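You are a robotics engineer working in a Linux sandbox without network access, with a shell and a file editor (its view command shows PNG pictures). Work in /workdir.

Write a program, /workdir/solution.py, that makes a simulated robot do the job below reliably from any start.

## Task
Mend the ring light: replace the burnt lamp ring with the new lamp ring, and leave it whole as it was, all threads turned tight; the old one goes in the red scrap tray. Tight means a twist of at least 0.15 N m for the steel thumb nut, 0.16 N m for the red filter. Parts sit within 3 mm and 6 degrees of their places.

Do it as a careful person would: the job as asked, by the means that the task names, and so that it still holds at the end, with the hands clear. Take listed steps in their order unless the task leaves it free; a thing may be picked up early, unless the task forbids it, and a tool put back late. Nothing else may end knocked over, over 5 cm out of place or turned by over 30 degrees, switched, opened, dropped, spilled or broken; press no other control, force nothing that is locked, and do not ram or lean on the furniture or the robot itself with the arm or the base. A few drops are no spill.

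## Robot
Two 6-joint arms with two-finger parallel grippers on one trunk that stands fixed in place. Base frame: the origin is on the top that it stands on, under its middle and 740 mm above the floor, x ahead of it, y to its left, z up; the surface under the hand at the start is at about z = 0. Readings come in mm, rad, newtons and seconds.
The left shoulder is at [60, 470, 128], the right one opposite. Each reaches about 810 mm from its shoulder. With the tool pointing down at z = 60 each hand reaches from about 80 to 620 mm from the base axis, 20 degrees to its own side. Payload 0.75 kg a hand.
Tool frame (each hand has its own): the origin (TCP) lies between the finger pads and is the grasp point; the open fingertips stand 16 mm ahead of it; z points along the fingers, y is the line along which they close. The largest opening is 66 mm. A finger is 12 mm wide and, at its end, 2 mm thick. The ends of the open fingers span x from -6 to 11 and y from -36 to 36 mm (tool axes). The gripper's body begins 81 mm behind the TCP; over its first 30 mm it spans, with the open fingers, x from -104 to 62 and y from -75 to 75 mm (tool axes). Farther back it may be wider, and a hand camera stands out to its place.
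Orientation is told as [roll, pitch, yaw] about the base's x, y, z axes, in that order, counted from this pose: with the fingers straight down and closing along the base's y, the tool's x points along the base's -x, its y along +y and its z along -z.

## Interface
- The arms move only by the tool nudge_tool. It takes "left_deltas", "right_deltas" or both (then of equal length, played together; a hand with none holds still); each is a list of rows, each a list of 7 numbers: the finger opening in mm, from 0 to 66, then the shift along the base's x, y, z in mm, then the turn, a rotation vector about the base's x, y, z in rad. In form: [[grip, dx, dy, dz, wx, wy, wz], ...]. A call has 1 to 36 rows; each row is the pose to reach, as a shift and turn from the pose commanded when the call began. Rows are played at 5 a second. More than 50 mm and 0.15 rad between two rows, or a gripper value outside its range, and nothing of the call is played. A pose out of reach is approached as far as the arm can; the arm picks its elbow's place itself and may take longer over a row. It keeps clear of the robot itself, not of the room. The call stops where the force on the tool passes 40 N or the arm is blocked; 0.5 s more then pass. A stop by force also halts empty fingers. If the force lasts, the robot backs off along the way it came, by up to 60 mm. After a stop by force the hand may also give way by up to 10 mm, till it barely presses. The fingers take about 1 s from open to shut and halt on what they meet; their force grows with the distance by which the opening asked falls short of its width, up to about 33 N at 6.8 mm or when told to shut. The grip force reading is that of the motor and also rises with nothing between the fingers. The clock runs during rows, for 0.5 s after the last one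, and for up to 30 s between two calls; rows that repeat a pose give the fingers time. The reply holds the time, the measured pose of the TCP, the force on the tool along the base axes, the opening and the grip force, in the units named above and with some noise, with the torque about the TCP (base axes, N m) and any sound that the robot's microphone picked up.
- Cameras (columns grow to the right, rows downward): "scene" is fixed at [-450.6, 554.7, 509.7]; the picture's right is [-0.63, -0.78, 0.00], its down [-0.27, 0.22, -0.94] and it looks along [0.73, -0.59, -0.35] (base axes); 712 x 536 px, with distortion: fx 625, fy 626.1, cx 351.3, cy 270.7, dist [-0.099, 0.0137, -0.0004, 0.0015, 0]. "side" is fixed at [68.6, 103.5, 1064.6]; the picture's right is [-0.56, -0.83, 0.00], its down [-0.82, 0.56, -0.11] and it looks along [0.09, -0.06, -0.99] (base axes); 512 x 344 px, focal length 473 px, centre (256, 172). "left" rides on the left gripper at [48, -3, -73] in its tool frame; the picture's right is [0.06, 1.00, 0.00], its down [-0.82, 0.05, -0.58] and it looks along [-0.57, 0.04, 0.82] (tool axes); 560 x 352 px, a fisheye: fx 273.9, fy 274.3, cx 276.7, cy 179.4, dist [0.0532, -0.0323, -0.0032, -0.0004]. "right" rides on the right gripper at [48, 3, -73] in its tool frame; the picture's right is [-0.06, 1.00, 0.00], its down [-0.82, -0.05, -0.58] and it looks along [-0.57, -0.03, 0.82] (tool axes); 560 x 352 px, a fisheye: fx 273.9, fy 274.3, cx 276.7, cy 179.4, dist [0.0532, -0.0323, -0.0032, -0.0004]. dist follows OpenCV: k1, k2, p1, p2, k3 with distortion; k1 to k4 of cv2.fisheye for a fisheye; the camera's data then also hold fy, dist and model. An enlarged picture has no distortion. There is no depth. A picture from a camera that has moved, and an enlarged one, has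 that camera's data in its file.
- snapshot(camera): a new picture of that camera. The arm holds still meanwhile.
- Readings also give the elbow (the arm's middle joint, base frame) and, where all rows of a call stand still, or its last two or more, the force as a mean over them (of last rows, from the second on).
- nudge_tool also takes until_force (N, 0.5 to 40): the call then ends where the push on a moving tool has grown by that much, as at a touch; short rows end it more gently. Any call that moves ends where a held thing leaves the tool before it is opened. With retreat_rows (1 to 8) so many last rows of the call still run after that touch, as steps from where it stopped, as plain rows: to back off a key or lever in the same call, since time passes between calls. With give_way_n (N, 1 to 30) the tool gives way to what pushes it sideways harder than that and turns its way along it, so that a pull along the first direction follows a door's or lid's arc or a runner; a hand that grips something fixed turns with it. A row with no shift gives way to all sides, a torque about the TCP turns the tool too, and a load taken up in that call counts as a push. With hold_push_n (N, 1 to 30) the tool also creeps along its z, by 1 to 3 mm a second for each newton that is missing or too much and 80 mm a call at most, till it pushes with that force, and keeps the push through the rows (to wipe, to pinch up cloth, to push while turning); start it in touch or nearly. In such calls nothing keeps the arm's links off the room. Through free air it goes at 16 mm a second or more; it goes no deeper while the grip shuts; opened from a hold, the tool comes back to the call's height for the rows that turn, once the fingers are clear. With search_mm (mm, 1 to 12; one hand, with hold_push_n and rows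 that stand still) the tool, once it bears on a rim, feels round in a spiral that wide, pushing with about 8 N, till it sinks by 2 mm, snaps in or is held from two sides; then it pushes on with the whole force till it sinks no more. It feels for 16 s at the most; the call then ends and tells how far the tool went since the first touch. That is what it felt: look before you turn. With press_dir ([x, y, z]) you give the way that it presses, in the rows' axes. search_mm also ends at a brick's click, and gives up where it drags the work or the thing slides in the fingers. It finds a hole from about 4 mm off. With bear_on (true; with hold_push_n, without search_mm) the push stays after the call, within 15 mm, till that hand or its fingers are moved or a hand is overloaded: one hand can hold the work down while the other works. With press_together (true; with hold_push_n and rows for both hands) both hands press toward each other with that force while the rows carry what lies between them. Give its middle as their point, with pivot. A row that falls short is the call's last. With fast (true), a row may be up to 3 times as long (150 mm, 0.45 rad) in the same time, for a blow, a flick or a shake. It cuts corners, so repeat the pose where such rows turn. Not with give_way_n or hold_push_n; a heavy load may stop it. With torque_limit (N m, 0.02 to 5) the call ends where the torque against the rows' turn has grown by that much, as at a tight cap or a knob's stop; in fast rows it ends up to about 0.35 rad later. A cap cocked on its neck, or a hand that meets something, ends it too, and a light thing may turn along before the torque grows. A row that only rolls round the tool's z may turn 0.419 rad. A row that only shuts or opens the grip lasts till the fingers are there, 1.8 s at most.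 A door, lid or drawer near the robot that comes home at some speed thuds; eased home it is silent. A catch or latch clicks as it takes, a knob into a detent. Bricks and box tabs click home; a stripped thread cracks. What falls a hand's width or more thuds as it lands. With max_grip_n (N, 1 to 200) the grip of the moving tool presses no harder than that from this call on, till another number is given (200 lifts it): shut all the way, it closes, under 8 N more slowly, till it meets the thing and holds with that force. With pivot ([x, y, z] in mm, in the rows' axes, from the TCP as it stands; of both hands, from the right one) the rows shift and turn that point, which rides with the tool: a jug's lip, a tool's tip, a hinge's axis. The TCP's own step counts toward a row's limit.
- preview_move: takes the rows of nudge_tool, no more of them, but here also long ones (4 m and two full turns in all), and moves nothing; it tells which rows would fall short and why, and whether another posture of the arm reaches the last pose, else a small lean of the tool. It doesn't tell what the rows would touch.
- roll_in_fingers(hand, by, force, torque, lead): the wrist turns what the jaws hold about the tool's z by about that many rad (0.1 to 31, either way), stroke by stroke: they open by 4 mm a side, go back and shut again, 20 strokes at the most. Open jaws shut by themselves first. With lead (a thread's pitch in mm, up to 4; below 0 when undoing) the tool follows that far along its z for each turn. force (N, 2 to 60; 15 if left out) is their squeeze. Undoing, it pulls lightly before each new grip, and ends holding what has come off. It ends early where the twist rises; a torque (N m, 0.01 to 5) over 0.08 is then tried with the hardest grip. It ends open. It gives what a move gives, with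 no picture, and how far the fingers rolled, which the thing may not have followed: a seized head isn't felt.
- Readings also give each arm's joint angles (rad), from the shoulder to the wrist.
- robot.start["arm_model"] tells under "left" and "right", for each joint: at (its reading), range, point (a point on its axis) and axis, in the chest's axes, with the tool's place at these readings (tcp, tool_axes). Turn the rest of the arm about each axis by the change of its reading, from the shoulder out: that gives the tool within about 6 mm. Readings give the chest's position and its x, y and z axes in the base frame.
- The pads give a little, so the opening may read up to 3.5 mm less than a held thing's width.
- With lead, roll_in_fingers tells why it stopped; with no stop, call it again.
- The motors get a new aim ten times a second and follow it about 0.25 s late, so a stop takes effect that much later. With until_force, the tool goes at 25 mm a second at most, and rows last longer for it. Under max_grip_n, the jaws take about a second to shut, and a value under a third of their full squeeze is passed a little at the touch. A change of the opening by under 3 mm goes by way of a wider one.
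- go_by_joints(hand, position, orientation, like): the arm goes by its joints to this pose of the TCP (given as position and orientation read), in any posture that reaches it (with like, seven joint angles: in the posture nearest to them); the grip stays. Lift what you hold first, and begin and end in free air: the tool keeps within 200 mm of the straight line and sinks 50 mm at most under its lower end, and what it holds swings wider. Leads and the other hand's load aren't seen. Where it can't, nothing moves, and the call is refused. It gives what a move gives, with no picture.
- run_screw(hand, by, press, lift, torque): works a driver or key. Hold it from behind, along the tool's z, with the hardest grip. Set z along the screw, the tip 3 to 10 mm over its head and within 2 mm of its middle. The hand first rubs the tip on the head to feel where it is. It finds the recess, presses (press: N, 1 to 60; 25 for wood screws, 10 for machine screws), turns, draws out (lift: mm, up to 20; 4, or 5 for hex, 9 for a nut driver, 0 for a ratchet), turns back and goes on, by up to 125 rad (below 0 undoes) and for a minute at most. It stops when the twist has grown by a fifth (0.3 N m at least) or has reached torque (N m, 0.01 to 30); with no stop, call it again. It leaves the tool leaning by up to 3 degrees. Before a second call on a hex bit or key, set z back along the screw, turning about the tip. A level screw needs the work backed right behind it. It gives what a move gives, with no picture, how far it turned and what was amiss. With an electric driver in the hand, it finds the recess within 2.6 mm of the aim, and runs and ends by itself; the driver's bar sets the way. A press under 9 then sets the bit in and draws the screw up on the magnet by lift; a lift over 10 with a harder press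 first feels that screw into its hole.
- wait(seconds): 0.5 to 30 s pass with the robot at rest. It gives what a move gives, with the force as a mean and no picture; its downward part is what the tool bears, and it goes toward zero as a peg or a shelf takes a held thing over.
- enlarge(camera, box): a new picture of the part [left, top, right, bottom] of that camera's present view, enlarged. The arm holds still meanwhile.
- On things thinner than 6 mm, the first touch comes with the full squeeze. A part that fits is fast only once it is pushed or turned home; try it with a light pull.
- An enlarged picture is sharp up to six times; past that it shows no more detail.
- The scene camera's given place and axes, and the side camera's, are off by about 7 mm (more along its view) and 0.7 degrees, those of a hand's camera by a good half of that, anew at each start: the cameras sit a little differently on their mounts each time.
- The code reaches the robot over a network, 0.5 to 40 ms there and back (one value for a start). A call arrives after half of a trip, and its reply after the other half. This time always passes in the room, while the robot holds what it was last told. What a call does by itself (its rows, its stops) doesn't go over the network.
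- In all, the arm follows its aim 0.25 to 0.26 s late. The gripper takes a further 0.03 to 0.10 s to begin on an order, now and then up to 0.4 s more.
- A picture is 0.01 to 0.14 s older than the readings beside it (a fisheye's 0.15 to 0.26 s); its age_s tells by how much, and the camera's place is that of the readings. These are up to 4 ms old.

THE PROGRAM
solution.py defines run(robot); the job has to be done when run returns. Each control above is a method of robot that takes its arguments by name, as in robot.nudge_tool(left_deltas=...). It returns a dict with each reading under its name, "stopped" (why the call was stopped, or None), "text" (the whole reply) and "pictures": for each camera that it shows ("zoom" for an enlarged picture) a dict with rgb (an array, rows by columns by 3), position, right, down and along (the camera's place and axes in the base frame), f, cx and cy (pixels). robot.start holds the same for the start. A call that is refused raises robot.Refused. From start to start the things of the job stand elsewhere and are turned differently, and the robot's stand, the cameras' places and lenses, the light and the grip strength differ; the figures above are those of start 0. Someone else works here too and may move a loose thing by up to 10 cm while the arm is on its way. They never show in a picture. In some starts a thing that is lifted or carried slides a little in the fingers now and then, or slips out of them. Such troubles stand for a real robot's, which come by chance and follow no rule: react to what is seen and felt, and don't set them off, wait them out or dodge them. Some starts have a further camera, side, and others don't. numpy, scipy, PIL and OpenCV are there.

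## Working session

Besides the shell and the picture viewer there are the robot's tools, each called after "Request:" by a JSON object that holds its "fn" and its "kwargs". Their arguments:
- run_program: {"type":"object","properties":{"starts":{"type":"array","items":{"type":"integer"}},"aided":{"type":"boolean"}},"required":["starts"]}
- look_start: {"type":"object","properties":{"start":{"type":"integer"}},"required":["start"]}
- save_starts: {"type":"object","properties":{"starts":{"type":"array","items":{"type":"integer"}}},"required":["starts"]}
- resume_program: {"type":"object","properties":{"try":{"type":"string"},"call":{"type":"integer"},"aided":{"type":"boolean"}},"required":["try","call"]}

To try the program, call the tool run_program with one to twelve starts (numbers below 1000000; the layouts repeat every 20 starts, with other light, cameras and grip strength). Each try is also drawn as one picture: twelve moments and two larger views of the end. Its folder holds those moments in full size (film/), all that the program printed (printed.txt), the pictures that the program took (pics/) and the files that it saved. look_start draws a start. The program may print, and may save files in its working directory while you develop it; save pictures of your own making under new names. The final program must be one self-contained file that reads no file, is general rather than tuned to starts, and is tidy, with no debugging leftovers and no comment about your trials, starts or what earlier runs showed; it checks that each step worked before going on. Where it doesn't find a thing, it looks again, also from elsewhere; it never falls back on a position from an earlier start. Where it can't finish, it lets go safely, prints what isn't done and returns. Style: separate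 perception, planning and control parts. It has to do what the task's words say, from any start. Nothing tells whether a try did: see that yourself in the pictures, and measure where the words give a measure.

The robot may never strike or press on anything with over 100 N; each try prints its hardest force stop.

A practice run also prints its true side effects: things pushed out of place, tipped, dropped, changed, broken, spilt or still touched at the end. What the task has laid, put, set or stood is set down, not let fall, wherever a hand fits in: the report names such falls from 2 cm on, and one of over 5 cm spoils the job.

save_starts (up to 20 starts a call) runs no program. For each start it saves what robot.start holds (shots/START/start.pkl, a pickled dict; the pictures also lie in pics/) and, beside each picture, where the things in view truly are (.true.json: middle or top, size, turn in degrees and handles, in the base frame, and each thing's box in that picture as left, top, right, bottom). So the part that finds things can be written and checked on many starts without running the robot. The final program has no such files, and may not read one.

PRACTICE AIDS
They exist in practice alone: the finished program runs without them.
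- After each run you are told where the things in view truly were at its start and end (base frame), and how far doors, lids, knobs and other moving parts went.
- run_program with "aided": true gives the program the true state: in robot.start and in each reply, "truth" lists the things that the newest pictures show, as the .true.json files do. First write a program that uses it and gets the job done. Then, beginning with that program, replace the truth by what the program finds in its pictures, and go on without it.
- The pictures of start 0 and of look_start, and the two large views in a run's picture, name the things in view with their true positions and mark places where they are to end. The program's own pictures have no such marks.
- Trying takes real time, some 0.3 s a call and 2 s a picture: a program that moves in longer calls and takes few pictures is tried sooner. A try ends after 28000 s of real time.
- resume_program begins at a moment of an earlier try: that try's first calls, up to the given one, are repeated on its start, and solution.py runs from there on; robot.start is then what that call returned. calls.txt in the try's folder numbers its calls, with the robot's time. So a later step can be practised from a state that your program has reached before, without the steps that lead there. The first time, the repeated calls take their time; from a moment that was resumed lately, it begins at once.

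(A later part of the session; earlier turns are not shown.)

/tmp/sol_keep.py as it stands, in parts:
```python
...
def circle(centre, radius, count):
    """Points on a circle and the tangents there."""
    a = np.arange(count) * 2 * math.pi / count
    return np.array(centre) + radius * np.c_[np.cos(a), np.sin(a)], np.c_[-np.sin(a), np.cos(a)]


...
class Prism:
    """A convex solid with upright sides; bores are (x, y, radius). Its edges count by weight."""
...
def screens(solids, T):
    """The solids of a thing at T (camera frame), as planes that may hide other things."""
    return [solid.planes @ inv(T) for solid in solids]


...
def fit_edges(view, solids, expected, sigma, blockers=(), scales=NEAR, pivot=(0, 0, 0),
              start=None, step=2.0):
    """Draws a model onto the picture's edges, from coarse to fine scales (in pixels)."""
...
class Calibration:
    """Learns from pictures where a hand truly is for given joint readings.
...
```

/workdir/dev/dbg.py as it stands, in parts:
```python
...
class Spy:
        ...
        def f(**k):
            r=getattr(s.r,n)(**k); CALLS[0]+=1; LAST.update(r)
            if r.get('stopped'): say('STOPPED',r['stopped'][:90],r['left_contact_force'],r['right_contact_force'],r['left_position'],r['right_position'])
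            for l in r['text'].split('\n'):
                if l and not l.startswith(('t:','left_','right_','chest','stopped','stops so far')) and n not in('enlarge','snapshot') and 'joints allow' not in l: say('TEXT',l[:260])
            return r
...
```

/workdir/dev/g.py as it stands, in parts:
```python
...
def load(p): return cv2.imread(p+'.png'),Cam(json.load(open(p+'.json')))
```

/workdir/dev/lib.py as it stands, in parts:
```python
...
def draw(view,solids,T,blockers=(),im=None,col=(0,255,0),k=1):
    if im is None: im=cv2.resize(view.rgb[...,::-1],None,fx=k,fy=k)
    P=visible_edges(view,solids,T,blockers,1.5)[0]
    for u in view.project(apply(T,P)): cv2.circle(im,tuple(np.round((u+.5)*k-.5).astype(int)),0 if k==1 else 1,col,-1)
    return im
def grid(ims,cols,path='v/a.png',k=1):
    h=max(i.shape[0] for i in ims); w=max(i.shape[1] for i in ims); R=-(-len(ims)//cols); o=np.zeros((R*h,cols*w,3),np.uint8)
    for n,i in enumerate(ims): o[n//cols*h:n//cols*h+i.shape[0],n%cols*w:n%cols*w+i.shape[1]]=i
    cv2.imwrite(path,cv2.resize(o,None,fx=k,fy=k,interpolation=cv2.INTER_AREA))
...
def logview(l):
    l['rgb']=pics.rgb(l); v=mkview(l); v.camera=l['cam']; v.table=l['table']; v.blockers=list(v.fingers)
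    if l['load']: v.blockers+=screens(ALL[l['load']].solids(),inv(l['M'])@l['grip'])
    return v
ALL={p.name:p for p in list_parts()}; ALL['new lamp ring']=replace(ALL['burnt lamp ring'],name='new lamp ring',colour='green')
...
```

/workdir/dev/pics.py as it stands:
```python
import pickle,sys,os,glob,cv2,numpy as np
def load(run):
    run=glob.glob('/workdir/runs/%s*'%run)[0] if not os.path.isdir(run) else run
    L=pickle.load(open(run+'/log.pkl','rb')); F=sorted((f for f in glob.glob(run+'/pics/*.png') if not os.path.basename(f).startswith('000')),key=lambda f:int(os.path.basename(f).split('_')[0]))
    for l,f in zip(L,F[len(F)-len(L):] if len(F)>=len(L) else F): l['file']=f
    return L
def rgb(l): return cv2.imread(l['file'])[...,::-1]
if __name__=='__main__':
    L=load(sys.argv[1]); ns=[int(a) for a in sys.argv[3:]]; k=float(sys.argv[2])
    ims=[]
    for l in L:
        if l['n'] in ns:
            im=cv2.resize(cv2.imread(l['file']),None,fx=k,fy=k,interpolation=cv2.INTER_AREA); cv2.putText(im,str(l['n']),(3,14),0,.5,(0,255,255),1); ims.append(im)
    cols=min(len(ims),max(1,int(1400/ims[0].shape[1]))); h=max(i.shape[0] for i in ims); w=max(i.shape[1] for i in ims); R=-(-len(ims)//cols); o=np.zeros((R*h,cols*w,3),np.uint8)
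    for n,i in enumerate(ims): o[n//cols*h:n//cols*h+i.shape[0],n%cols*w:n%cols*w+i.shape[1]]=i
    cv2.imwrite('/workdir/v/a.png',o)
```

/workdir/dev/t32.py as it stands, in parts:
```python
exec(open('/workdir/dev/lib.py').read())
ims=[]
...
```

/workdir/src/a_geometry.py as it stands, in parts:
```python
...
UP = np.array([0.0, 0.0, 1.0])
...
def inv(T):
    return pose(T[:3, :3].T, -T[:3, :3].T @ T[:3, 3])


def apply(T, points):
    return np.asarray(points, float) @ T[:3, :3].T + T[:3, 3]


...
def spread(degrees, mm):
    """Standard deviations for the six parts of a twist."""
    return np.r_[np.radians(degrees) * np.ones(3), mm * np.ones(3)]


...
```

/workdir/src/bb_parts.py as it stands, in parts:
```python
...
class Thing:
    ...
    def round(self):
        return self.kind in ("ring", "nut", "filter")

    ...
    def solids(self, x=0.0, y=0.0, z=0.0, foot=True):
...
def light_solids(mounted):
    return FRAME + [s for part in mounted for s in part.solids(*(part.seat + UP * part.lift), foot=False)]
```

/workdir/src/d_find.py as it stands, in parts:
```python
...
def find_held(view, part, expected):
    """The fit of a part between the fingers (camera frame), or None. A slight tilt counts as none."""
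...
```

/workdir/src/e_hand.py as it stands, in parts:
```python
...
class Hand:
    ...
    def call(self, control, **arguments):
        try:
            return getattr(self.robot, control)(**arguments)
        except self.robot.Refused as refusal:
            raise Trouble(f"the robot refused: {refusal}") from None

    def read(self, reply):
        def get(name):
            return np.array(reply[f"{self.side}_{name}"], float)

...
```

View /workdir/runs/023_start77/map.png

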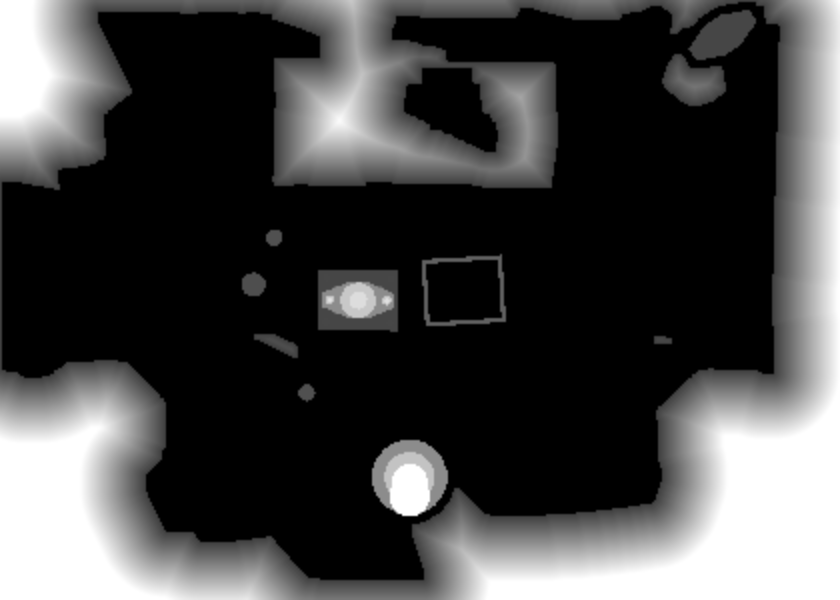

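```bash
cd /workdir; cat > dev/show.py <<'E'
exec(open('/workdir/dev/lib.py').read())
# python3 dev/show.py RUN k call...   overlays the light's fit and the load
L=pics.load(sys.argv[1]); k=float(sys.argv[2]); ns=[int(a) for a in sys.argv[3:]]; ims=[]
for l in L:
    if l['n'] in ns:
        v=logview(l); im=np.ascontiguousarray(v.rgb[...,::-1])
        if 'T' in l: im=draw(v,light_solids([ALL[n] for n in l['mounted']]),l['T'],v.blockers,im)
        if l['load']: im=draw(v,ALL[l['load']].solids(),inv(l['M'])@l['grip'],v.fingers,im,(0,0,255))
        cv2.putText(im,str(l['n']),(3,14),0,.5,(0,255,255),1); ims.append(im)
grid(ims,min(len(ims),max(1,int(1500/k/ims[0].shape[1]))),k=k)
E
python3 dev/show.py 023_start77 1 478 481 511 571
```

```text
(no output)
```

View /workdir/v/a.png

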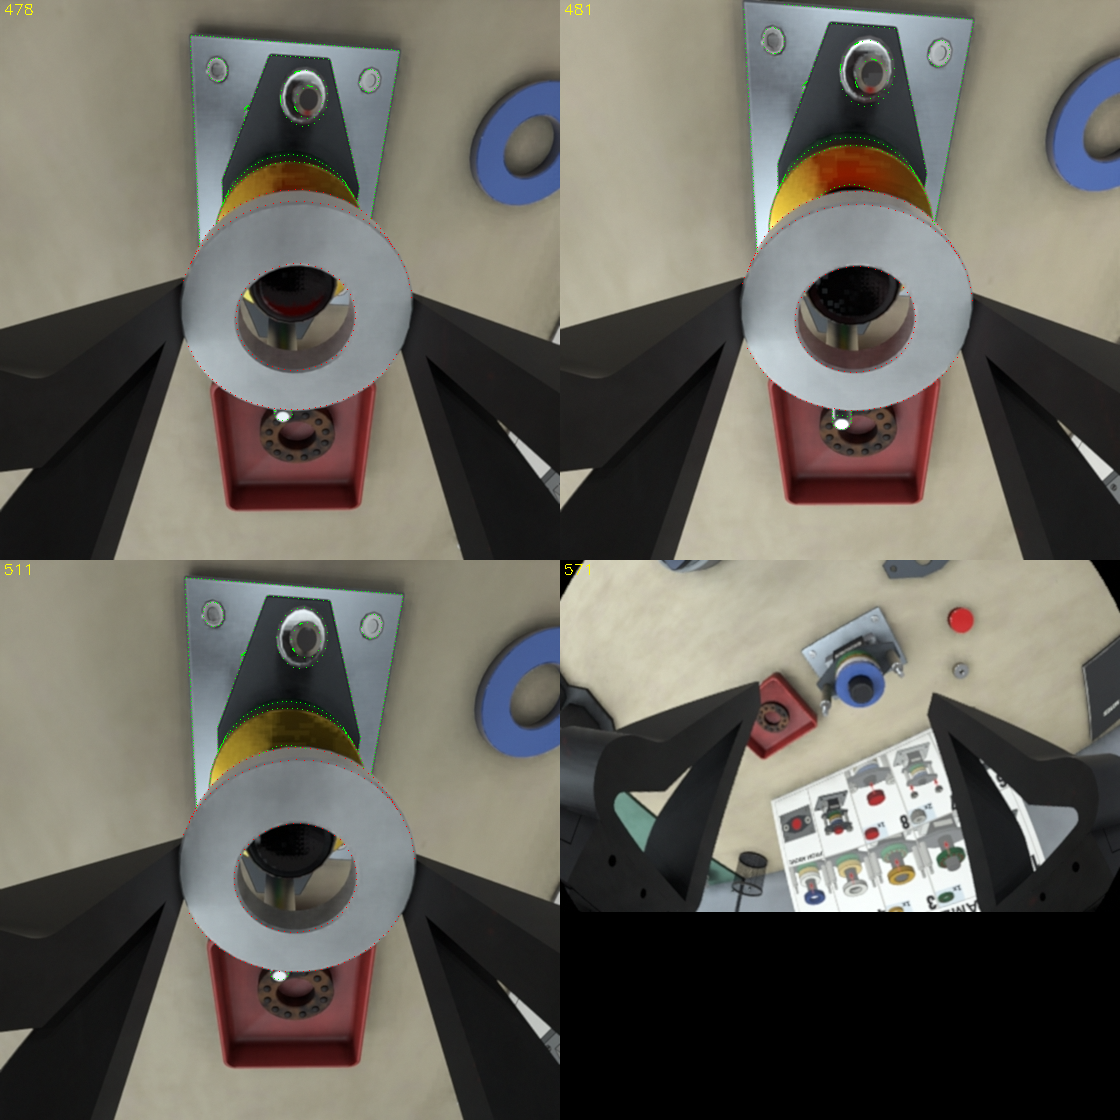

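```bash
cd /workdir; cat > dev/t33.py <<'E'
exec(open('/workdir/dev/lib.py').read())
from collections import defaultdict
def sectors(part):
    if part.kind!='ring': return part.solids()
    outer,inner=(circle((0,0),r,12)[0] for r in (part.width/2+1,part.bore-0.5))
    return [Prism([inner[i-1],outer[i-1],outer[i],inner[i]],0,part.height) for i in range(12)]
def tname(p): return 'steel thumb nut' if p.kind=='nut' else {'new lamp ring':'lamp ring'}.get(p.name,p.name)
R=defaultdict(list)
for run in sys.argv[1:]:
  L=pics.load(run)
  if not L[0]['truth']: continue
  c=[t['centre'] for l in L[:12] for t in l['truth'] if t['name']=='red filter'][0]
  for l in L:
    if 'T' not in l or not l['load'] or l['model']: continue
    p=ALL[l['load']]; v=logview(l); f=find_held(v,p,inv(l['M'])@l['grip'])
    if f is None: continue
    tr=[t['centre'] for t in l['truth'] if t['name']==tname(p)]
    if not tr: continue
    tr=max(tr,key=lambda t:t[2]); true=np.array(tr,float)-[c[0],c[1],0]
    solids=light_solids([ALL[n] for n in l['mounted']]); exp=inv(l['cam'])@l['light']
    row=[]
    for S in (p.solids(),sectors(p)):
        g=fit_edges(v,solids,exp,spread(.5,3),v.fingers+screens(S,f.T),pivot=Calibration.PIVOT)
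        row.append(np.r_[apply(inv(g.T)@f.T,UP*p.height/2)-true,g.score])
    R[p.name].append(np.concatenate(row))
    if max(np.hypot(*r[:2]) for r in row)>1.7: print(run,l['n'],p.name,*row)
for k in R:
    a=np.array(R[k]); print('%-16s'%k,len(a),'mean',a.mean(0),'sd',a.std(0))
E
time python3 dev/t33.py $(cd runs; ls -d 023_*)
```

```text
023_start62 148 right thumb nut [-1.39 -1.16  1.31  0.7 ] [-1.39 -1.16  1.31  0.7 ]
023_start71 482 diffuser ring [-1.78  0.65  1.01  0.77] [-1.72  0.6   1.29  0.78]
023_start71 550 lamp clamp [ 1.95 -1.9   1.49  0.93] [ 1.95 -1.9   1.49  0.93]
023_start71 588 left thumb nut [ 1.19 -1.36  1.67  0.87] [ 1.19 -1.36  1.67  0.87]
023_start71 593 left thumb nut [ 0.22 -2.78  3.81  0.87] [ 0.22 -2.78  3.81  0.87]
023_start71 769 red filter [ 1.21 -1.25 -0.36  0.63] [ 1.21 -1.25 -0.36  0.63]
023_start72 492 diffuser ring [-1.75  0.29 -0.68  0.71] [-1.47  0.21 -0.49  0.7 ]
023_start73 412 diffuser ring [-0.23 -2.86  1.44  0.72] [-0.2  -2.82  1.62  0.69]
023_start78 435 polariser ring [-0.68  2.02  1.05  0.72] [-0.64  1.6   0.92  0.69]
023_start79 444 diffuser ring [0.21 2.01 1.78 0.68] [0.29 1.99 1.75 0.67]
red filter       37 mean [ 0.03 -0.07 -0.25  0.67  0.03 -0.07 -0.25  0.67] sd [0.55 0.51 0.36 0.07 0.55 0.51 0.36 0.07]
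right thumb nut  52 mean [-0.34  0.13  1.73  0.65 -0.34  0.13  1.73  0.65] sd [0.53 0.69 0.57 0.05 0.53 0.69 0.57 0.05]
left thumb nut   43 mean [-0.28 -0.29  1.52  0.79 -0.28 -0.29  1.52  0.79] sd [0.67 0.76 0.54 0.04 0.67 0.76 0.54 0.04]
lamp clamp       40 mean [0.01 0.14 1.25 0.84 0.01 0.14 1.25 0.84] sd [0.57 0.61 0.61 0.07 0.57 0.61 0.61 0.07]
polariser ring   40 mean [-0.17  0.04  0.63  0.7  -0.1   0.    0.86  0.69] sd [0.5  0.59 0.54 0.02 0.44 0.51 0.55 0.02]
diffuser ring    49 mean [-0.35  0.32  1.16  0.73 -0.29  0.16  1.44  0.72] sd [0.52 0.82 0.67 0.04 0.47 0.7  0.69 0.04]
reflector ring   40 mean [-0.07 -0.13  0.93  0.77 -0.03 -0.22  1.2   0.75] sd [0.4  0.46 0.5  0.03 0.38 0.46 0.48 0.03]
burnt lamp ring  10 mean [-0.04 -0.07 -0.28  0.85 -0.04 -0.15 -0.18  0.84] sd [0.34 0.25 0.54 0.02 0.33 0.26 0.45 0.02]
new lamp ring    33 mean [-0.16 -0.05 -0.63  0.82 -0.16 -0.09 -0.33  0.82] sd [0.3  0.44 0.38 0.02 0.3  0.42 0.38 0.02]
real	4m50.290s
user	4m37.074s
sys	0m1.112s
```

```bash
cd /workdir; r=runs/023_start75; n=$(grep -n "> scrap" $r/log.txt | head -1 | cut -d: -f1); tail -n +$n $r/log.txt | cut -c1-170 | head -48; echo; r=runs/023_start78; n=$(grep -n "screw_down .* right thumb" $r/log.txt | head -1 | cut -d: -f1); tail -n +$n $r/log.txt | cut -c1-230 | head -45
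```

```text
 328  628  > scrap burnt lamp ring
 328  628   > park left [left right]
 329  632    travel left [144.  -80.8 170. ]/-43 [ 1.3  0.6 -5.2] 
 331  635    travel left [111.5 -81.1  62. ]/-43 [ 0.6 -0.   2.7] 
 332  635    grip [ 0.2 -0.2 -0.  -0.1 -0.8 -0.2] w 51.0 at [109.1 -79.5  39.4] [([104.0, -75.0, 46.0], -39.0, 1)]
 334  638    push [0.7 0.1 0.5] [110.9 -81.3  24.7] yaw -43 w 51.0 F [-0.3 -0.3 -1. ] tw -0.01
 335  640    push [-1.  -0.4  0.7] [112.5 -80.8  22.5] yaw -42 w 51.0 F [ 0.3 -2.7 -0.5] tw -0.02
 336  641    push [-0.5  0.4 -0.2] [112.  -81.6  21.4] yaw -42 w 51.0 F [ 0.1 -7.9  1.3] tw -0.00
 337  642    push [-0.2  0.5 -1. ] [111.8 -81.6  20.3] yaw -43 w 51.0 F [-0.1  0.5 -0.7] tw -0.02
 338  643    push [-0.1  1.1 -3.3] [111.6 -82.1  20.5] yaw -43 w 51.0 F [ 0.  -7.   6.1] tw 0.01
 338  643    touch True 0.3 [ 0.  -7.   6.1]
 340  646    push [ 0.1 -0.4 -0.4] [111.4 -81.6  62.4] yaw -43 w 62.8 F [ 0.9 -8.3  0.9] tw 0.00
 341  646    find burnt lamp ring [109.7 -81.    0. ]/0 [([105.0, -76.0, 7.0], -40.0, 0)]
 341  646    lower_to [110. -80.   0.]/47 True
 341  646   > fetch right burnt lamp ring
 341  646    > pick_up right burnt lamp ring
 343  659     travel right [112.1 -82.5  62. ]/-33 [-0.2  0.3  0.9] 
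 345  660     find burnt lamp ring [107.8 -82.2   0. ]/0 [([105.0, -76.0, 7.0], -40.0, 0)]
 346  662     travel right [109.9 -84.1  37. ]/-43 [-0.2 -0.4  0. ] 
 347  662     find burnt lamp ring [107.6 -82.    0. ]/-0 [([105.0, -76.0, 7.0], -40.0, 0)]
 348  664     settle 1.2 True [-0.3 -0.2 -0. ]
 350  667     push [-0.2  0.3  0. ] [110.1 -84.   54.8] yaw -42 w 50.8 F [ 0.1  2.6 -0.3] tw -0.02
 351  667     grip [-0.  -0.2 -0.  -0.2  0.3  1.5] w 50.8 at [107.7 -82.1  36.4] [([105.0, -76.0, 43.0], -39.0, 0)]
 352  673   travel right [ 181.7 -276.8   97.5]/27 [-1.3  0.7  0.6] 
 353  673   find scrap tray [ 170.8 -277.9    0. ]/177 [([180.0, -270.0, 14.0], -90.0, 0)]
 354  678   travel right [ 173.4 -276.2   97.5]/27 [ 0.1 -0.1  0.4] 
 355  678   find scrap tray [ 181.4 -283.     0. ]/87 [([180.0, -270.0, 14.0], -90.0, 0)]
 356  686   travel right [ 181.2 -279.9   97.5]/87 [-0.1  1.3  0.4] 
 357  686   find scrap tray [ 177.6 -298.9    0. ]/-2 [([180.0, -270.0, 14.0], -90.0, 0)]
 358  694   travel right [ 180.1 -297.2   97.5]/27 [-0.6  0.9  0.4] 
 359  694   find scrap tray [ 172.1 -278.2    0. ]/-3 [([180.0, -270.0, 14.0], -90.0, 0)]
 360  699   travel right [ 174.7 -276.5   97.5]/27 [0.  1.7 0.2] 
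 361  699   find scrap tray [ 172.1 -281.9    0. ]/-3 [([180.0, -270.0, 14.0], -90.0, 0)]
 362  699   grip [-0.1 -0.3 -0.  -0.2  0.2  1.4] w 50.8 at [ 172.1 -279.4   78.7] [([177.0, -270.0, 85.0], 30.0, 0)]
 364  707   push [ 0.3 -1.4  0.2] [ 174.4 -278.9   27.3] yaw 28 w 50.8 F [-0.9  1.4 -0.3] tw 0.03
 365  708   push [-0.4 -1.1  0.2] [ 175.1 -279.2   25.4] yaw 28 w 50.8 F [0.5 0.1 0.1] tw -0.03
 366  709   push [-0.7 -1.6 -0.8] [ 175.4 -278.8   24.3] yaw 28 w 50.8 F [-0.6 -2.9  6.5] tw 0.02
 366  709   touch True 1.8 [-0.6 -2.9  6.5]
 368  712   push [ 0.5 -0.3 -0.6] [ 175.3 -278.8   62.6] yaw 27 w 63.0 F [-0.3 -1.3 -1.2] tw -0.01
 369  712   find burnt lamp ring [ 173.7 -281.9    4. ]/-0 [([179.0, -271.0, 11.0], 30.0, 0)]
 369  712   lower_to [ 172.1 -281.9    4. ]/117 True
 369  712  ! scrap the burnt lamp ring could not be set into the tray
 369  712  > clear_hands
 370  715   push [ 0.9 -0.7 -0.3] [ 174.2 -278.   170.3] yaw 27 w 63.0 F [-1.6 -2.2 -0.9] tw -0.00
 370  715  > scrap burnt lamp ring
 370  715  > put_on new lamp ring
 370  715   > fetch left new lamp ring
 370  715    > pick_up left new lamp ring

 584  996   > screw_down left right thumb nut
 585  997    settle 0.9 True [-0.1 -0.7  0.6]
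 586 1002    roll 5.30 [219.   34.9 140.4] yaw 137 w 22.2 F [ 1.2 -4.8  4.9] tw 0.07
 588 1007    back 1.7 count 5.26 
 589 1008    settle 0.9 True [-0.5 -0.  -0.6]
 590 1013    roll 5.30 [219.3  34.1 140.6] yaw 137 w 22.0 F [ 1.  -3.   0.1] tw 0.03
 592 1018    back 0.5 count 4.41 
 594 1020    settle 0.9 True [ 0.2  0.4 -1.4]
 595 1025    roll 5.30 [219.1  33.3 140.8] yaw 137 w 22.5 F [ 0.  -0.3 -0.6] tw 0.05
 597 1030    back 0.3 count 3.57 
 598 1031    settle 0.9 True [-0.8 -0.3 -1.3]
 599 1036    roll 5.30 [219.4  34.7 138.6] yaw 137 w 22.3 F [-0.7  0.9 -0.3] tw 0.01
 601 1041    back 0.8 count 2.73 
 603 1044    settle 0.9 True [-0.3  0.7 -1. ]
 604 1048    roll 5.30 [219.3  33.4 138.6] yaw 137 w 22.0 F [ 0.  -2.9  0.8] tw 0.02
 606 1053    back 0.3 count 1.88 
 607 1054    settle 0.9 True [ 0.1  0.6 -0.3]
 608 1059    roll 5.30 [218.9  34.  137.6] yaw 137 w 22.3 F [-0.6 -0.5 11.5] tw 0.04
 610 1064    back 1.2 count 1.04 
 610 1064    settle 0.9 True [ 0.4 -0.3 -0. ]
 611 1069    roll 4.96 [218.6  34.  137.5] yaw 157 w 22.4 F [-0.7  0.4  8.5] tw 0.01
 614 1075    back 0.3 count 0.20 0.03/1 open/1
 615 1076    settle 0.9 True [-0.2  0.5 -0.8]
 622 1088    back 0.9 count 0.00 0.03/0 -0.00/0 0.02/-0 0.08/-1 0.18/-1 open/-2
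 623 1089    settle 0.9 True [-0.  -0.   1.1]
 632 1100    settle 0.9 True [-0.   0.1  0.3]
 639 1108    tighten True 0.25/3 0.32/4 0.34/4 0.29/3 0.25/3 0.17/4 open/3 0.28/3 0.28/3 0.22/4 0.17/4 0.20/4 0.26/4 open/5 [(125.0, 2.0, 0)]
 640 1110   push [ 0.2 -1.   0.6] [221.2  38.6 159. ] yaw 46 w 37.0 F [-0.3 -1.2  0.3] tw 0.03
 641 1110   sight 0.63 [-0.1 -0.4 -0.3 -0.4  0.2  0. ]
 641 1110   lift right thumb nut 1.02 [(125.0, 2.0, 0)] 
 641 1110  > put_on red filter
 641 1110   > fetch left red filter
 641 1110    > pick_up left red filter
 642 1117     travel left [292.1 216.   62. ]/-50 [ 2.  -0.8  1.4] 
 644 1118     find red filter [290.3 216.8   0. ]/-0 [([281.0, 222.0, 7.0], -40.0, 0)]
 645 1120     travel left [292.5 215.   39.1]/-40 [ 1.2 -0.6  0.7] 
 646 1120     find red filter [291.3 217.4   0. ]/-0 [([281.0, 222.0, 7.0], -40.0, 0)]
 647 1122     settle 1.2 True [-0.7 -0.1  0.1]
 649 1125     push [ 0.4 -0.7  0.4] [293.8 216.5  53.5] yaw -40 w 33.7 F [-1.3  0.5 -0.6] tw 0.04
 650 1125     grip [ 0.1  0.2  0.   0.2  0.  -0.1] w 33.7 at [291.8 218.3  34.6] [([282.0, 223.0, 43.0], -40.0, 0)]
 650 1125   > set_on left red filter -0.78
 652 1130    travel left [221.2  74.1 156.1]/-44 [-1.2  0.8 -0.2] 
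 653 1130    grip [ 0.2  0.4 -0.   0.1  0.  -0.1] w 33.7 at [220.9  75.  137.5] [([211.0, 79.0, 145.0], -44.0, 1)]
 653 1130    sight 0.65 [0.2 0.2 0.  0.1 0.3 0.4]
 655 1133    settle 0.7 True [ 0.4 -0.1  1. ]
```

```bash
cd /workdir; python3 - <<'E'
import pickle,numpy as np
for run in ('023_start79','023_start62'):
  L=pickle.load(open(f'runs/{run}/log.pkl','rb')); last={}
  for l in L:
    for t in l['truth'] or []:
        if t['name'] in('ring light leaflet','scrap tray'):
            s=(tuple(t['centre']),t['yaw'])
            if last.get(t['name'])!=s: print(run,l['n'],l['side'],t['name'],s,l['cam'][:3,3].round())
            last[t['name']]=s
E
grep -n "STOPPED" -B3 runs/023_start62/log.txt runs/023_start50/log.txt| cut -c1-230
```

```text
023_start79 5 left ring light leaflet ((422.0, 65.0, 133.0), -92.0) [158. 135. 357.]
023_start79 5 left scrap tray ((180.0, -220.0, 14.0), -90.0) [158. 135. 357.]
023_start79 321 left ring light leaflet ((428.0, 64.0, 133.0), -94.0) [340. 397. 134.]
023_start79 409 left ring light leaflet ((429.0, 64.0, 133.0), -94.0) [340. 394. 126.]
023_start62 5 left scrap tray ((339.0, -130.0, 14.0), 67.0) [159. 133. 356.]
023_start62 5 left ring light leaflet ((601.0, 69.0, 133.0), -95.0) [159. 133. 356.]
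023_start62 377 right scrap tray ((336.0, -135.0, 14.0), 67.0) [ 404. -151.  137.]
runs/023_start62/log.txt-265- 318  590   grip [ 1.5 -0.2  0.   0.1  0.1 -1.8] w 50.9 at [322.7  31.1 135.3] [([309.0, 31.0, 141.0], -90.0, 0)]
runs/023_start62/log.txt-266- 318  590   sight 0.78 [ 0.2 -0.2  0.   1.   0.1 -2.5]
runs/023_start62/log.txt-267- 318  590  > park left [left]
runs/023_start62/log.txt:268: 319  594   STOPPED stopped in row 10 (left hand): the held thing left the tool; the commanded pose is now the [-0.5, 1.2, -0.9] [1.3, 0.4, 0.3] [402.4, 189.2, 164.8] [228.1, -439.3, 260.6]
--
runs/023_start62/log.txt-388- 446  796     push [-0.8  0.5  1.6] [402.5 246.   53.9] yaw -86 w 50.9 F [ 3.6 -2.6 -0.9] tw 0.02
runs/023_start62/log.txt-389- 447  796     grip [ 0.1 -0.  -0.   0.  -0.5  0.9] w 50.9 at [402.5 248.4  35.8] [([405.0, 242.0, 40.0], 91.0, 0)]
runs/023_start62/log.txt-390- 447  796   > set_on left reflector ring -1.49
runs/023_start62/log.txt:391: 448  798    STOPPED stopped in row 8 (left hand): the held thing left the tool; the commanded pose is now the  [6.9, -3.4, 0.5] [0.2, -0.5, -0.5] [385.9, 180.7, 160.7] [228.0, -438.9, 261.0]
--
runs/023_start62/log.txt-502- 557  950     travel left [232.5 164.9  33. ]/-86 [-0.8  0.7  0.5] 
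runs/023_start62/log.txt-503- 558  950     find lamp clamp [231.4 167.5   0. ]/4 [([228.0, 173.0, 4.0], 90.0, 0)]
runs/023_start62/log.txt-504- 560  955     settle 1.2 True [-0.3  0.7 -0.9]
runs/023_start62/log.txt:505: 562  959     STOPPED stopped in row 5 (left hand): the held thing left the tool; the commanded pose is now the  [0.5, -0.8, 0.9] [0.0, -0.4, -0.7] [229.1, 160.3, 50.7] [228.0, -438.9, 261.0]
--
runs/023_start50/log.txt-208- 254  495    settle 0.9 True [-0.2  0.2 -1.2]
runs/023_start50/log.txt-209- 255  495    sight 0.71 [ 0.1 -0.2 -0.1  1.2  0.5  0.2]
runs/023_start50/log.txt-210- 257  498    settle 0.9 True [ 0.3 -0.2  1.1]
runs/023_start50/log.txt:211: 259  502   STOPPED stopped in row 9 (left hand): the held thing left the tool; the commanded pose is now the  [0.6, -0.3, 0.6] [0.2, 0.0, -0.3] [206.2, 75.3, 161.9] [297.6, -424.8, 256.9]
```

```bash
cd /workdir; python3 - <<'E'
import pickle,numpy as np
L=pickle.load(open('runs/023_start79/log.pkl','rb'))
print([(l['n'],[ (t['centre'][0],t['yaw']) for t in l['truth'] if 'leaflet' in t['name']]) for l in L if any('leaflet' in t['name'] for t in l['truth'])])
print([t for l in L[:3] for t in l['truth'] if 'leaflet' in t['name']][:1])
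L=pickle.load(open('runs/023_start78/log.pkl','rb'))
for l in L:
    if 570<l['n']<645: print(l['n'],[(t['centre'],t['yaw']) for t in l['truth'] if 'nut' in t['name']])
E
grep -E "travel" runs/023_start79/log.txt | awk '$1<325' | cut -c1-100; awk '$1>=355 && $1<=380' runs/023_start62/log.txt | cut -c1-150
```

```text
[(5, [(422.0, -92.0)]), (7, [(422.0, -92.0)]), (8, [(422.0, -92.0)]), (9, [(422.0, -92.0)]), (11, [(422.0, -92.0)]), (13, [(422.0, -92.0)]), (15, [(422.0, -92.0)]), (17, [(422.0, -92.0)]), (19, [(422.0, -92.0)]), (22, [(422.0, -92.0)]), (23, [(422.0, -92.0)]), (24, [(422.0, -92.0)]), (26, [(422.0, -92.0)]), (28, [(422.0, -92.0)]), (30, [(422.0, -92.0)]), (32, [(422.0, -92.0)]), (34, [(422.0, -92.0)]), (39, [(422.0, -92.0)]), (41, [(422.0, -92.0)]), (89, [(422.0, -92.0)]), (91, [(422.0, -92.0)]), (93, [(422.0, -92.0)]), (102, [(422.0, -92.0)]), (105, [(422.0, -92.0)]), (107, [(422.0, -92.0)]), (152, [(422.0, -92.0)]), (154, [(422.0, -92.0)]), (156, [(422.0, -92.0)]), (164, [(422.0, -92.0)]), (167, [(422.0, -92.0)]), (169, [(422.0, -92.0)]), (211, [(422.0, -92.0)]), (213, [(422.0, -92.0)]), (215, [(422.0, -92.0)]), (224, [(422.0, -92.0)]), (227, [(422.0, -92.0)]), (231, [(422.0, -92.0)]), (235, [(422.0, -92.0)]), (237, [(422.0, -92.0)]), (239, [(422.0, -92.0)]), (249, [(422.0, -92.0)]), (253, [(422.0, -92.0)]), (255, [(422.0, -92.0)]), (260, [(422.0, -92.0)]), (262, [(422.0, -92.0)]), (264, [(422.0, -92.0)]), (272, [(422.0, -92.0)]), (275, [(422.0, -92.0)]), (278, [(422.0, -92.0)]), (282, [(422.0, -92.0)]), (284, [(422.0, -92.0)]), (286, [(422.0, -92.0)]), (293, [(422.0, -92.0)]), (296, [(422.0, -92.0)]), (299, [(422.0, -92.0)]), (308, [(422.0, -92.0)]), (310, [(422.0, -92.0)]), (312, [(422.0, -92.0)]), (321, [(428.0, -94.0)]), (324, [(428.0, -94.0)]), (327,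 [(428.0, -94.0)]), (331, [(428.0, -94.0)]), (333, [(428.0, -94.0)]), (335, [(428.0, -94.0)]), (345, [(428.0, -94.0)]), (349, [(428.0, -94.0)]), (352, [(428.0, -94.0)]), (356, [(428.0, -94.0)]), (358, [(428.0, -94.0)]), (360, [(428.0, -94.0)]), (362, [(428.0, -94.0)]), (363, [(428.0, -94.0)]), (372, [(428.0, -94.0)]), (377, [(428.0, -94.0)]), (380, [(428.0, -94.0)]), (385, [(428.0, -94.0)]), (387, [(428.0, -94.0)]), (389, [(428.0, -94.0)]), (391, [(428.0, -94.0)]), (400, [(428.0, -94.0)]), (403, [(428.0, -94.0)]), (405, [(428.0, -94.0)]), (409, [(429.0, -94.0)]), (412, [(429.0, -94.0)]), (416, [(429.0, -94.0)]), (419, [(429.0, -94.0)]), (427, [(429.0, -94.0)]), (430, [(429.0, -94.0)]), (432, [(429.0, -94.0)]), (436, [(429.0, -94.0)]), (438, [(429.0, -94.0)]), (440, [(429.0, -94.0)]), (444, [(429.0, -94.0)]), (452, [(429.0, -94.0)]), (455, [(429.0, -94.0)]), (457, [(429.0, -94.0)]), (461, [(429.0, -94.0)]), (464, [(429.0, -94.0)]), (467, [(429.0, -94.0)]), (470, [(429.0, -94.0)]), (477, [(429.0, -94.0)]), (480, [(429.0, -94.0)]), (484, [(429.0, -94.0)]), (488, [(429.0, -94.0)]), (491, [(429.0, -94.0)]), (493, [(429.0, -94.0)]), (497, [(429.0, -94.0)]), (505, [(429.0, -94.0)]), (508, [(429.0, -94.0)]), (510, [(429.0, -94.0)]), (514, [(429.0, -94.0)]), (516, [(429.0, -94.0)]), (521, [(429.0, -94.0)]), (524, [(429.0, -94.0)]), (587, [(429.0, -94.0)]), (590, [(429.0, -94.0)]), (592, [(429.0, -94.0)]), (597, [(429.0, -94.0)]), (600, [(429.0, -94.0)]), (605, [(429.0, -94.0)]), (609, [(429.0, -94.0)]), (673, [(429.0, -94.0)]), (677, [(429.0, -94.0)]), (679, [(429.0, -94.0)]), (683, [(429.0, -94.0)]), (685, [(429.0, -94.0)]), (688, [(429.0, -94.0)]), (692, [(429.0, -94.0)]), (758, [(429.0, -94.0)])]
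[{'name': 'ring light leaflet', 'centre': [422.0, 65.0, 133.0], 'size': [420.0, 193.0, 265.0], 'yaw': -92.0, 'tilt': 0, 'foot_top_z': [0.0, 265.0]}]
571 [([210.0, 123.0, 125.0], 169.0), ([212.0, 38.0, 137.0], 30.0)]
573 [([210.0, 123.0, 125.0], 169.0), ([212.0, 37.0, 152.0], 30.0)]
578 [([210.0, 123.0, 125.0], 169.0), ([209.0, 36.0, 139.0], 30.0)]
583 [([210.0, 123.0, 125.0], 169.0), ([210.0, 37.0, 131.0], 30.0)]
641 [([210.0, 123.0, 125.0], 169.0), ([210.0, 37.0, 125.0], 2.0)]
644 [([210.0, 123.0, 125.0], 169.0), ([210.0, 37.0, 125.0], 2.0)]
   4    8    travel left [200. 110. 290.]/-35 [ 1.3 -1.2  5.9] 
   6   14    travel left [179.  114.7 230. ]/-69 [ 0.5 -0.9  2.3] 
  10   24    travel left [214.  113.8 195. ]/-114 [-0.7 -0.8  3.2] 
  12   31    travel left [153.9  90.2 180. ]/-23 [-1.3 -1.   1.5] 
  14   35   travel left [200. 110. 290.]/-35 [-0.9  0.3  0.6] 
  16   43   travel left [290. 210. 320.]/-0 [ 1.7  0.7 -2. ] 
  18   50   travel left [100. 220. 320.]/-0 [-0.6 -1.  -0.2] 
  21   64    travel right [180.1  11.5 230. ]/76 [ 0.2 -1.3  3. ] 
  25   75    travel right [154.1  37.3 195. ]/30 [1.1 0.8 1.5] 
  27   82    travel right [217.5  29.2 180. ]/122 [-0.2 -0.8  0.5] 
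  29   88   travel right [ 200. -110.  290.]/35 [0.4 1.1 2. ] 
  31   96   travel right [ 290. -210.  320.]/-0 [ 2.3 -0.8  0.1] 
  33  104   travel right [ 100. -220.  320.]/-0 [-1.2  0.9  0.7] 
  37  120     travel left [193.5  70.9 164.1]/-135 [-0.6 -0.6  1.9] 
  90  203   travel left [213.9 236.2 170. ]/161 [ 1.1 -0.7  0.6] 
  92  206   travel left [259.2 220.5  62. ]/161 [ 0.2 -0.   1. ] 
 103  220     travel left [194.1  31.7 165.8]/138 [ 0.8 -0.1  1.3] 
 153  325   travel left [ 60.8 109.8 170. ]/-89 [0.2 0.  0.7] 
 155  328   travel left [ 59.9 157.8  62. ]/-89 [-1.  -1.1  1.4] 
 165  344     travel left [192.5 117.5 165.8]/142 [ 0.3 -1.9  0.3] 
 212  445   travel left [200.9 210.6 170. ]/-89 [1.  0.1 0.5] 
 214  448   travel left [200.  258.6  62. ]/-89 [ 2.1 -1.9  1.4] 
 225  462    travel left [195.5  70.  160. ]/-89 [ 1.   1.3 -0.5] 
 236  476   travel left [106.5 -89.1 170. ]/-89 [ 1.9  1.2 -1. ] 
 238  479   travel left [110.  -73.5  62. ]/-89 [-2.8 -2.   3.6] 
 251  497    travel left [195.5  70.  160. ]/-89 [ 0.4  0.5 -1.4] 
 261  511   travel left [260.9 258.5 170. ]/-89 [-1.8 -1.3 -0.9] 
 263  513   travel left [260.1 306.5  62. ]/-89 [0.4 2.6 0.1] 
 273  527    travel left [195.5  70.  160. ]/-89 [ 1.4 -0.8  1.5] 
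 283  540   travel left [ 69.9 179.8 170. ]/-79 [1.2 0.2 0.6] 
 285  543   travel left [ 60.7 226.9  62. ]/-79 [-0.7  0.8  0.1] 
 294  555    travel left [195.5  70.  160. ]/-89 [0.5 0.6 0.4] 
 309  576   travel left [350.8 298.  170. ]/-89 [-0.1 -0.1 -0.2] 
 311  578   travel left [350.7 346.1  62. ]/-79 [ 0.5 -0.7  0.3] 
 322  594    travel left [195.5  70.  160. ]/-89 [ 1.4 -0.4 -0.3] 
 356  654     travel right [170.2 -18.7  62. ]/95 [-1.6  0.5  0.6] 
 358  655     find burnt lamp ring [169.8 -24.    0. ]/0 [([155.0, -13.0, 7.0], -90.0, 0)]
 359  657     travel right [169.5 -21.2  37. ]/95 [0.5 0.5 0.3] 
 360  657     find burnt lamp ring [170.4 -23.8   0. ]/0 [([155.0, -13.0, 7.0], -90.0, 0)]
 361  659     settle 1.2 True [-0.3 -0.2  1.1]
 363  662     push [-0.6 -0.9 -0.8] [171.1 -20.   54.7] yaw 94 w 51.0 F [ 0.1 -0.2 -1. ] tw 0.02
 364  662     grip [-0.1  0.  -0.  -0.  -1.1  2.2] w 51.0 at [171.3 -22.3  37.5] [([158.0, -12.0, 44.0], -89.0, 0)]
 365  667   travel right [ 360.9 -126.8   96.7]/155 [-0.1  1.9  0.8] 
 366  667   find scrap tray [ 362.5 -129.7    0. ]/162 [([339.0, -130.0, 14.0], 67.0, 0)]
 367  667   grip [-0.2  0.  -0.  -0.  -1.2  2.1] w 51.0 at [ 362.8 -130.3   77.9] [([341.0, -132.0, 86.0], -29.0, 0)]
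 369  673   push [ 0.  -1.3  0.5] [ 361.  -127.8   26.4] yaw 155 w 51.0 F [ 0.1  1.5 -0.8] tw 0.02
 370  675   push [-0.6 -0.4  0.2] [ 361.6 -128.7   24.7] yaw 155 w 51.0 F [-1.3 -1.9 -0.5] tw 0.05
 371  676   push [-0.4 -0.2  0.7] [ 361.5 -128.8   22.2] yaw 155 w 51.0 F [-0.9 -0.8 -0.8] tw 0.03
 372  677   push [-0.5 -1.  -0.6] [ 361.4 -128.1   21.5] yaw 154 w 51.0 F [0.2 0.9 0. ] tw 0.02
 373  678   push [-0.2 -1.7 -2.6] [ 361.2 -127.4   21.5] yaw 155 w 51.0 F [-1.  -1.1  3.7] tw 0.08
 374  679   push [-0.7 -2.4 -4.5] [ 361.6 -126.8   21.4] yaw 154 w 51.0 F [1.7 3.7 7.5] tw 0.04
 374  679   touch True -0.5 [1.7 3.7 7.5]
 376  682   push [ 0.2  0.7 -0.9] [ 361.3 -127.6   62.9] yaw 154 w 62.8 F [ 1.2  0.8 -0.6] tw 0.02
 377  682   find burnt lamp ring [ 361.9 -133.1    4. ]/-0 [([340.0, -134.0, 11.0], -29.0, 0)]
 377  682   lower_to [ 362.5 -129.7    4. ]/-115 True
 377  682  > put_on new lamp ring
 377  682   > fetch left new lamp ring
 377  682    > pick_up left new lamp ring
 379  697     travel left [172.5  78.4  62. ]/-85 [-2.6 -2.8  0.2] 
```

View /workdir/runs/023_start79/film.png

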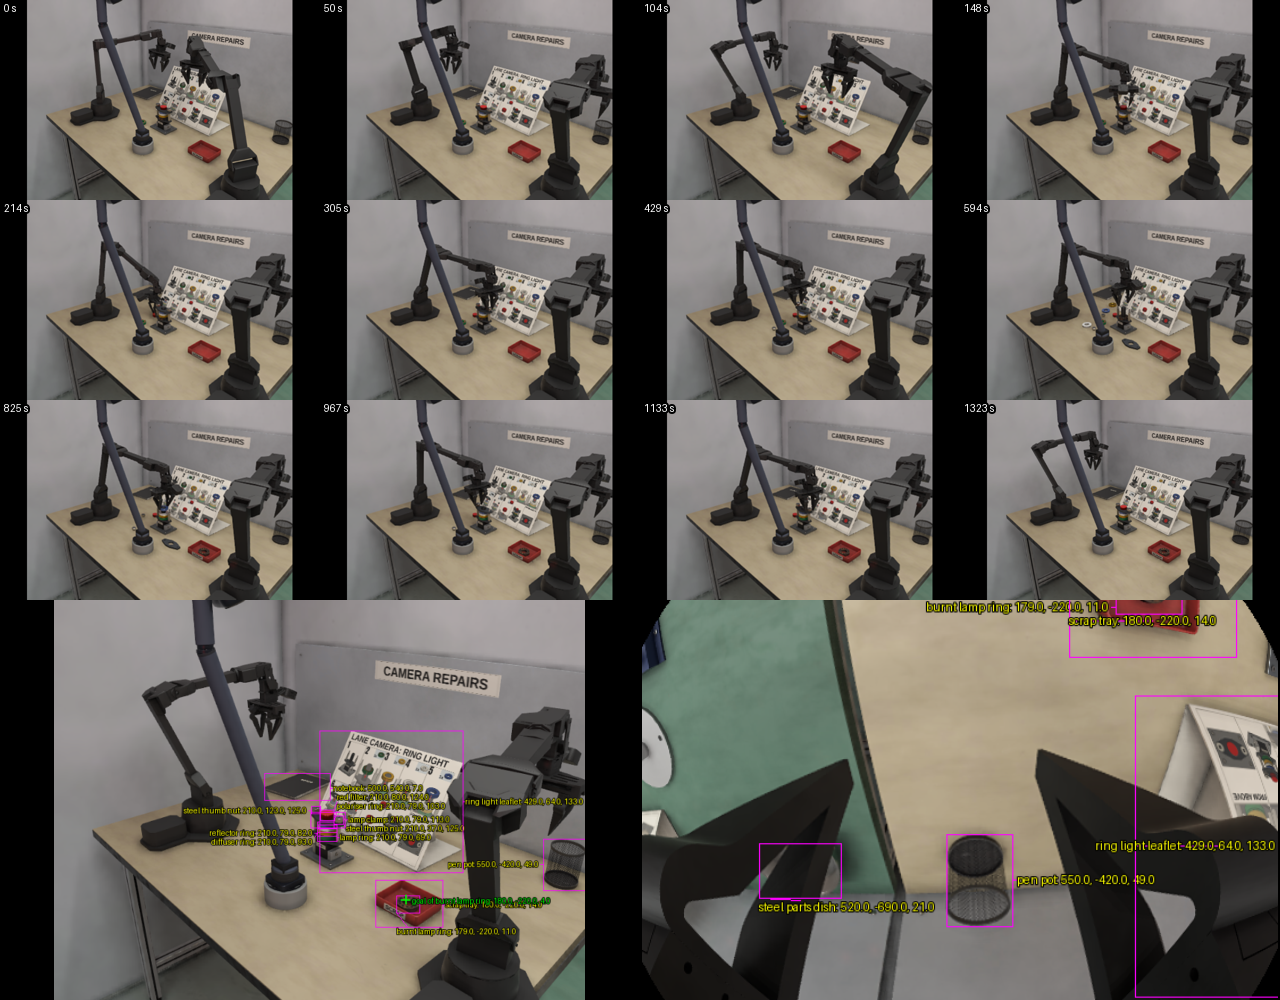

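```bash
cd /workdir; python3 dev/pics.py 023_start75 0.8 353 355 357 359 32 34
```

```text
(no output)
```

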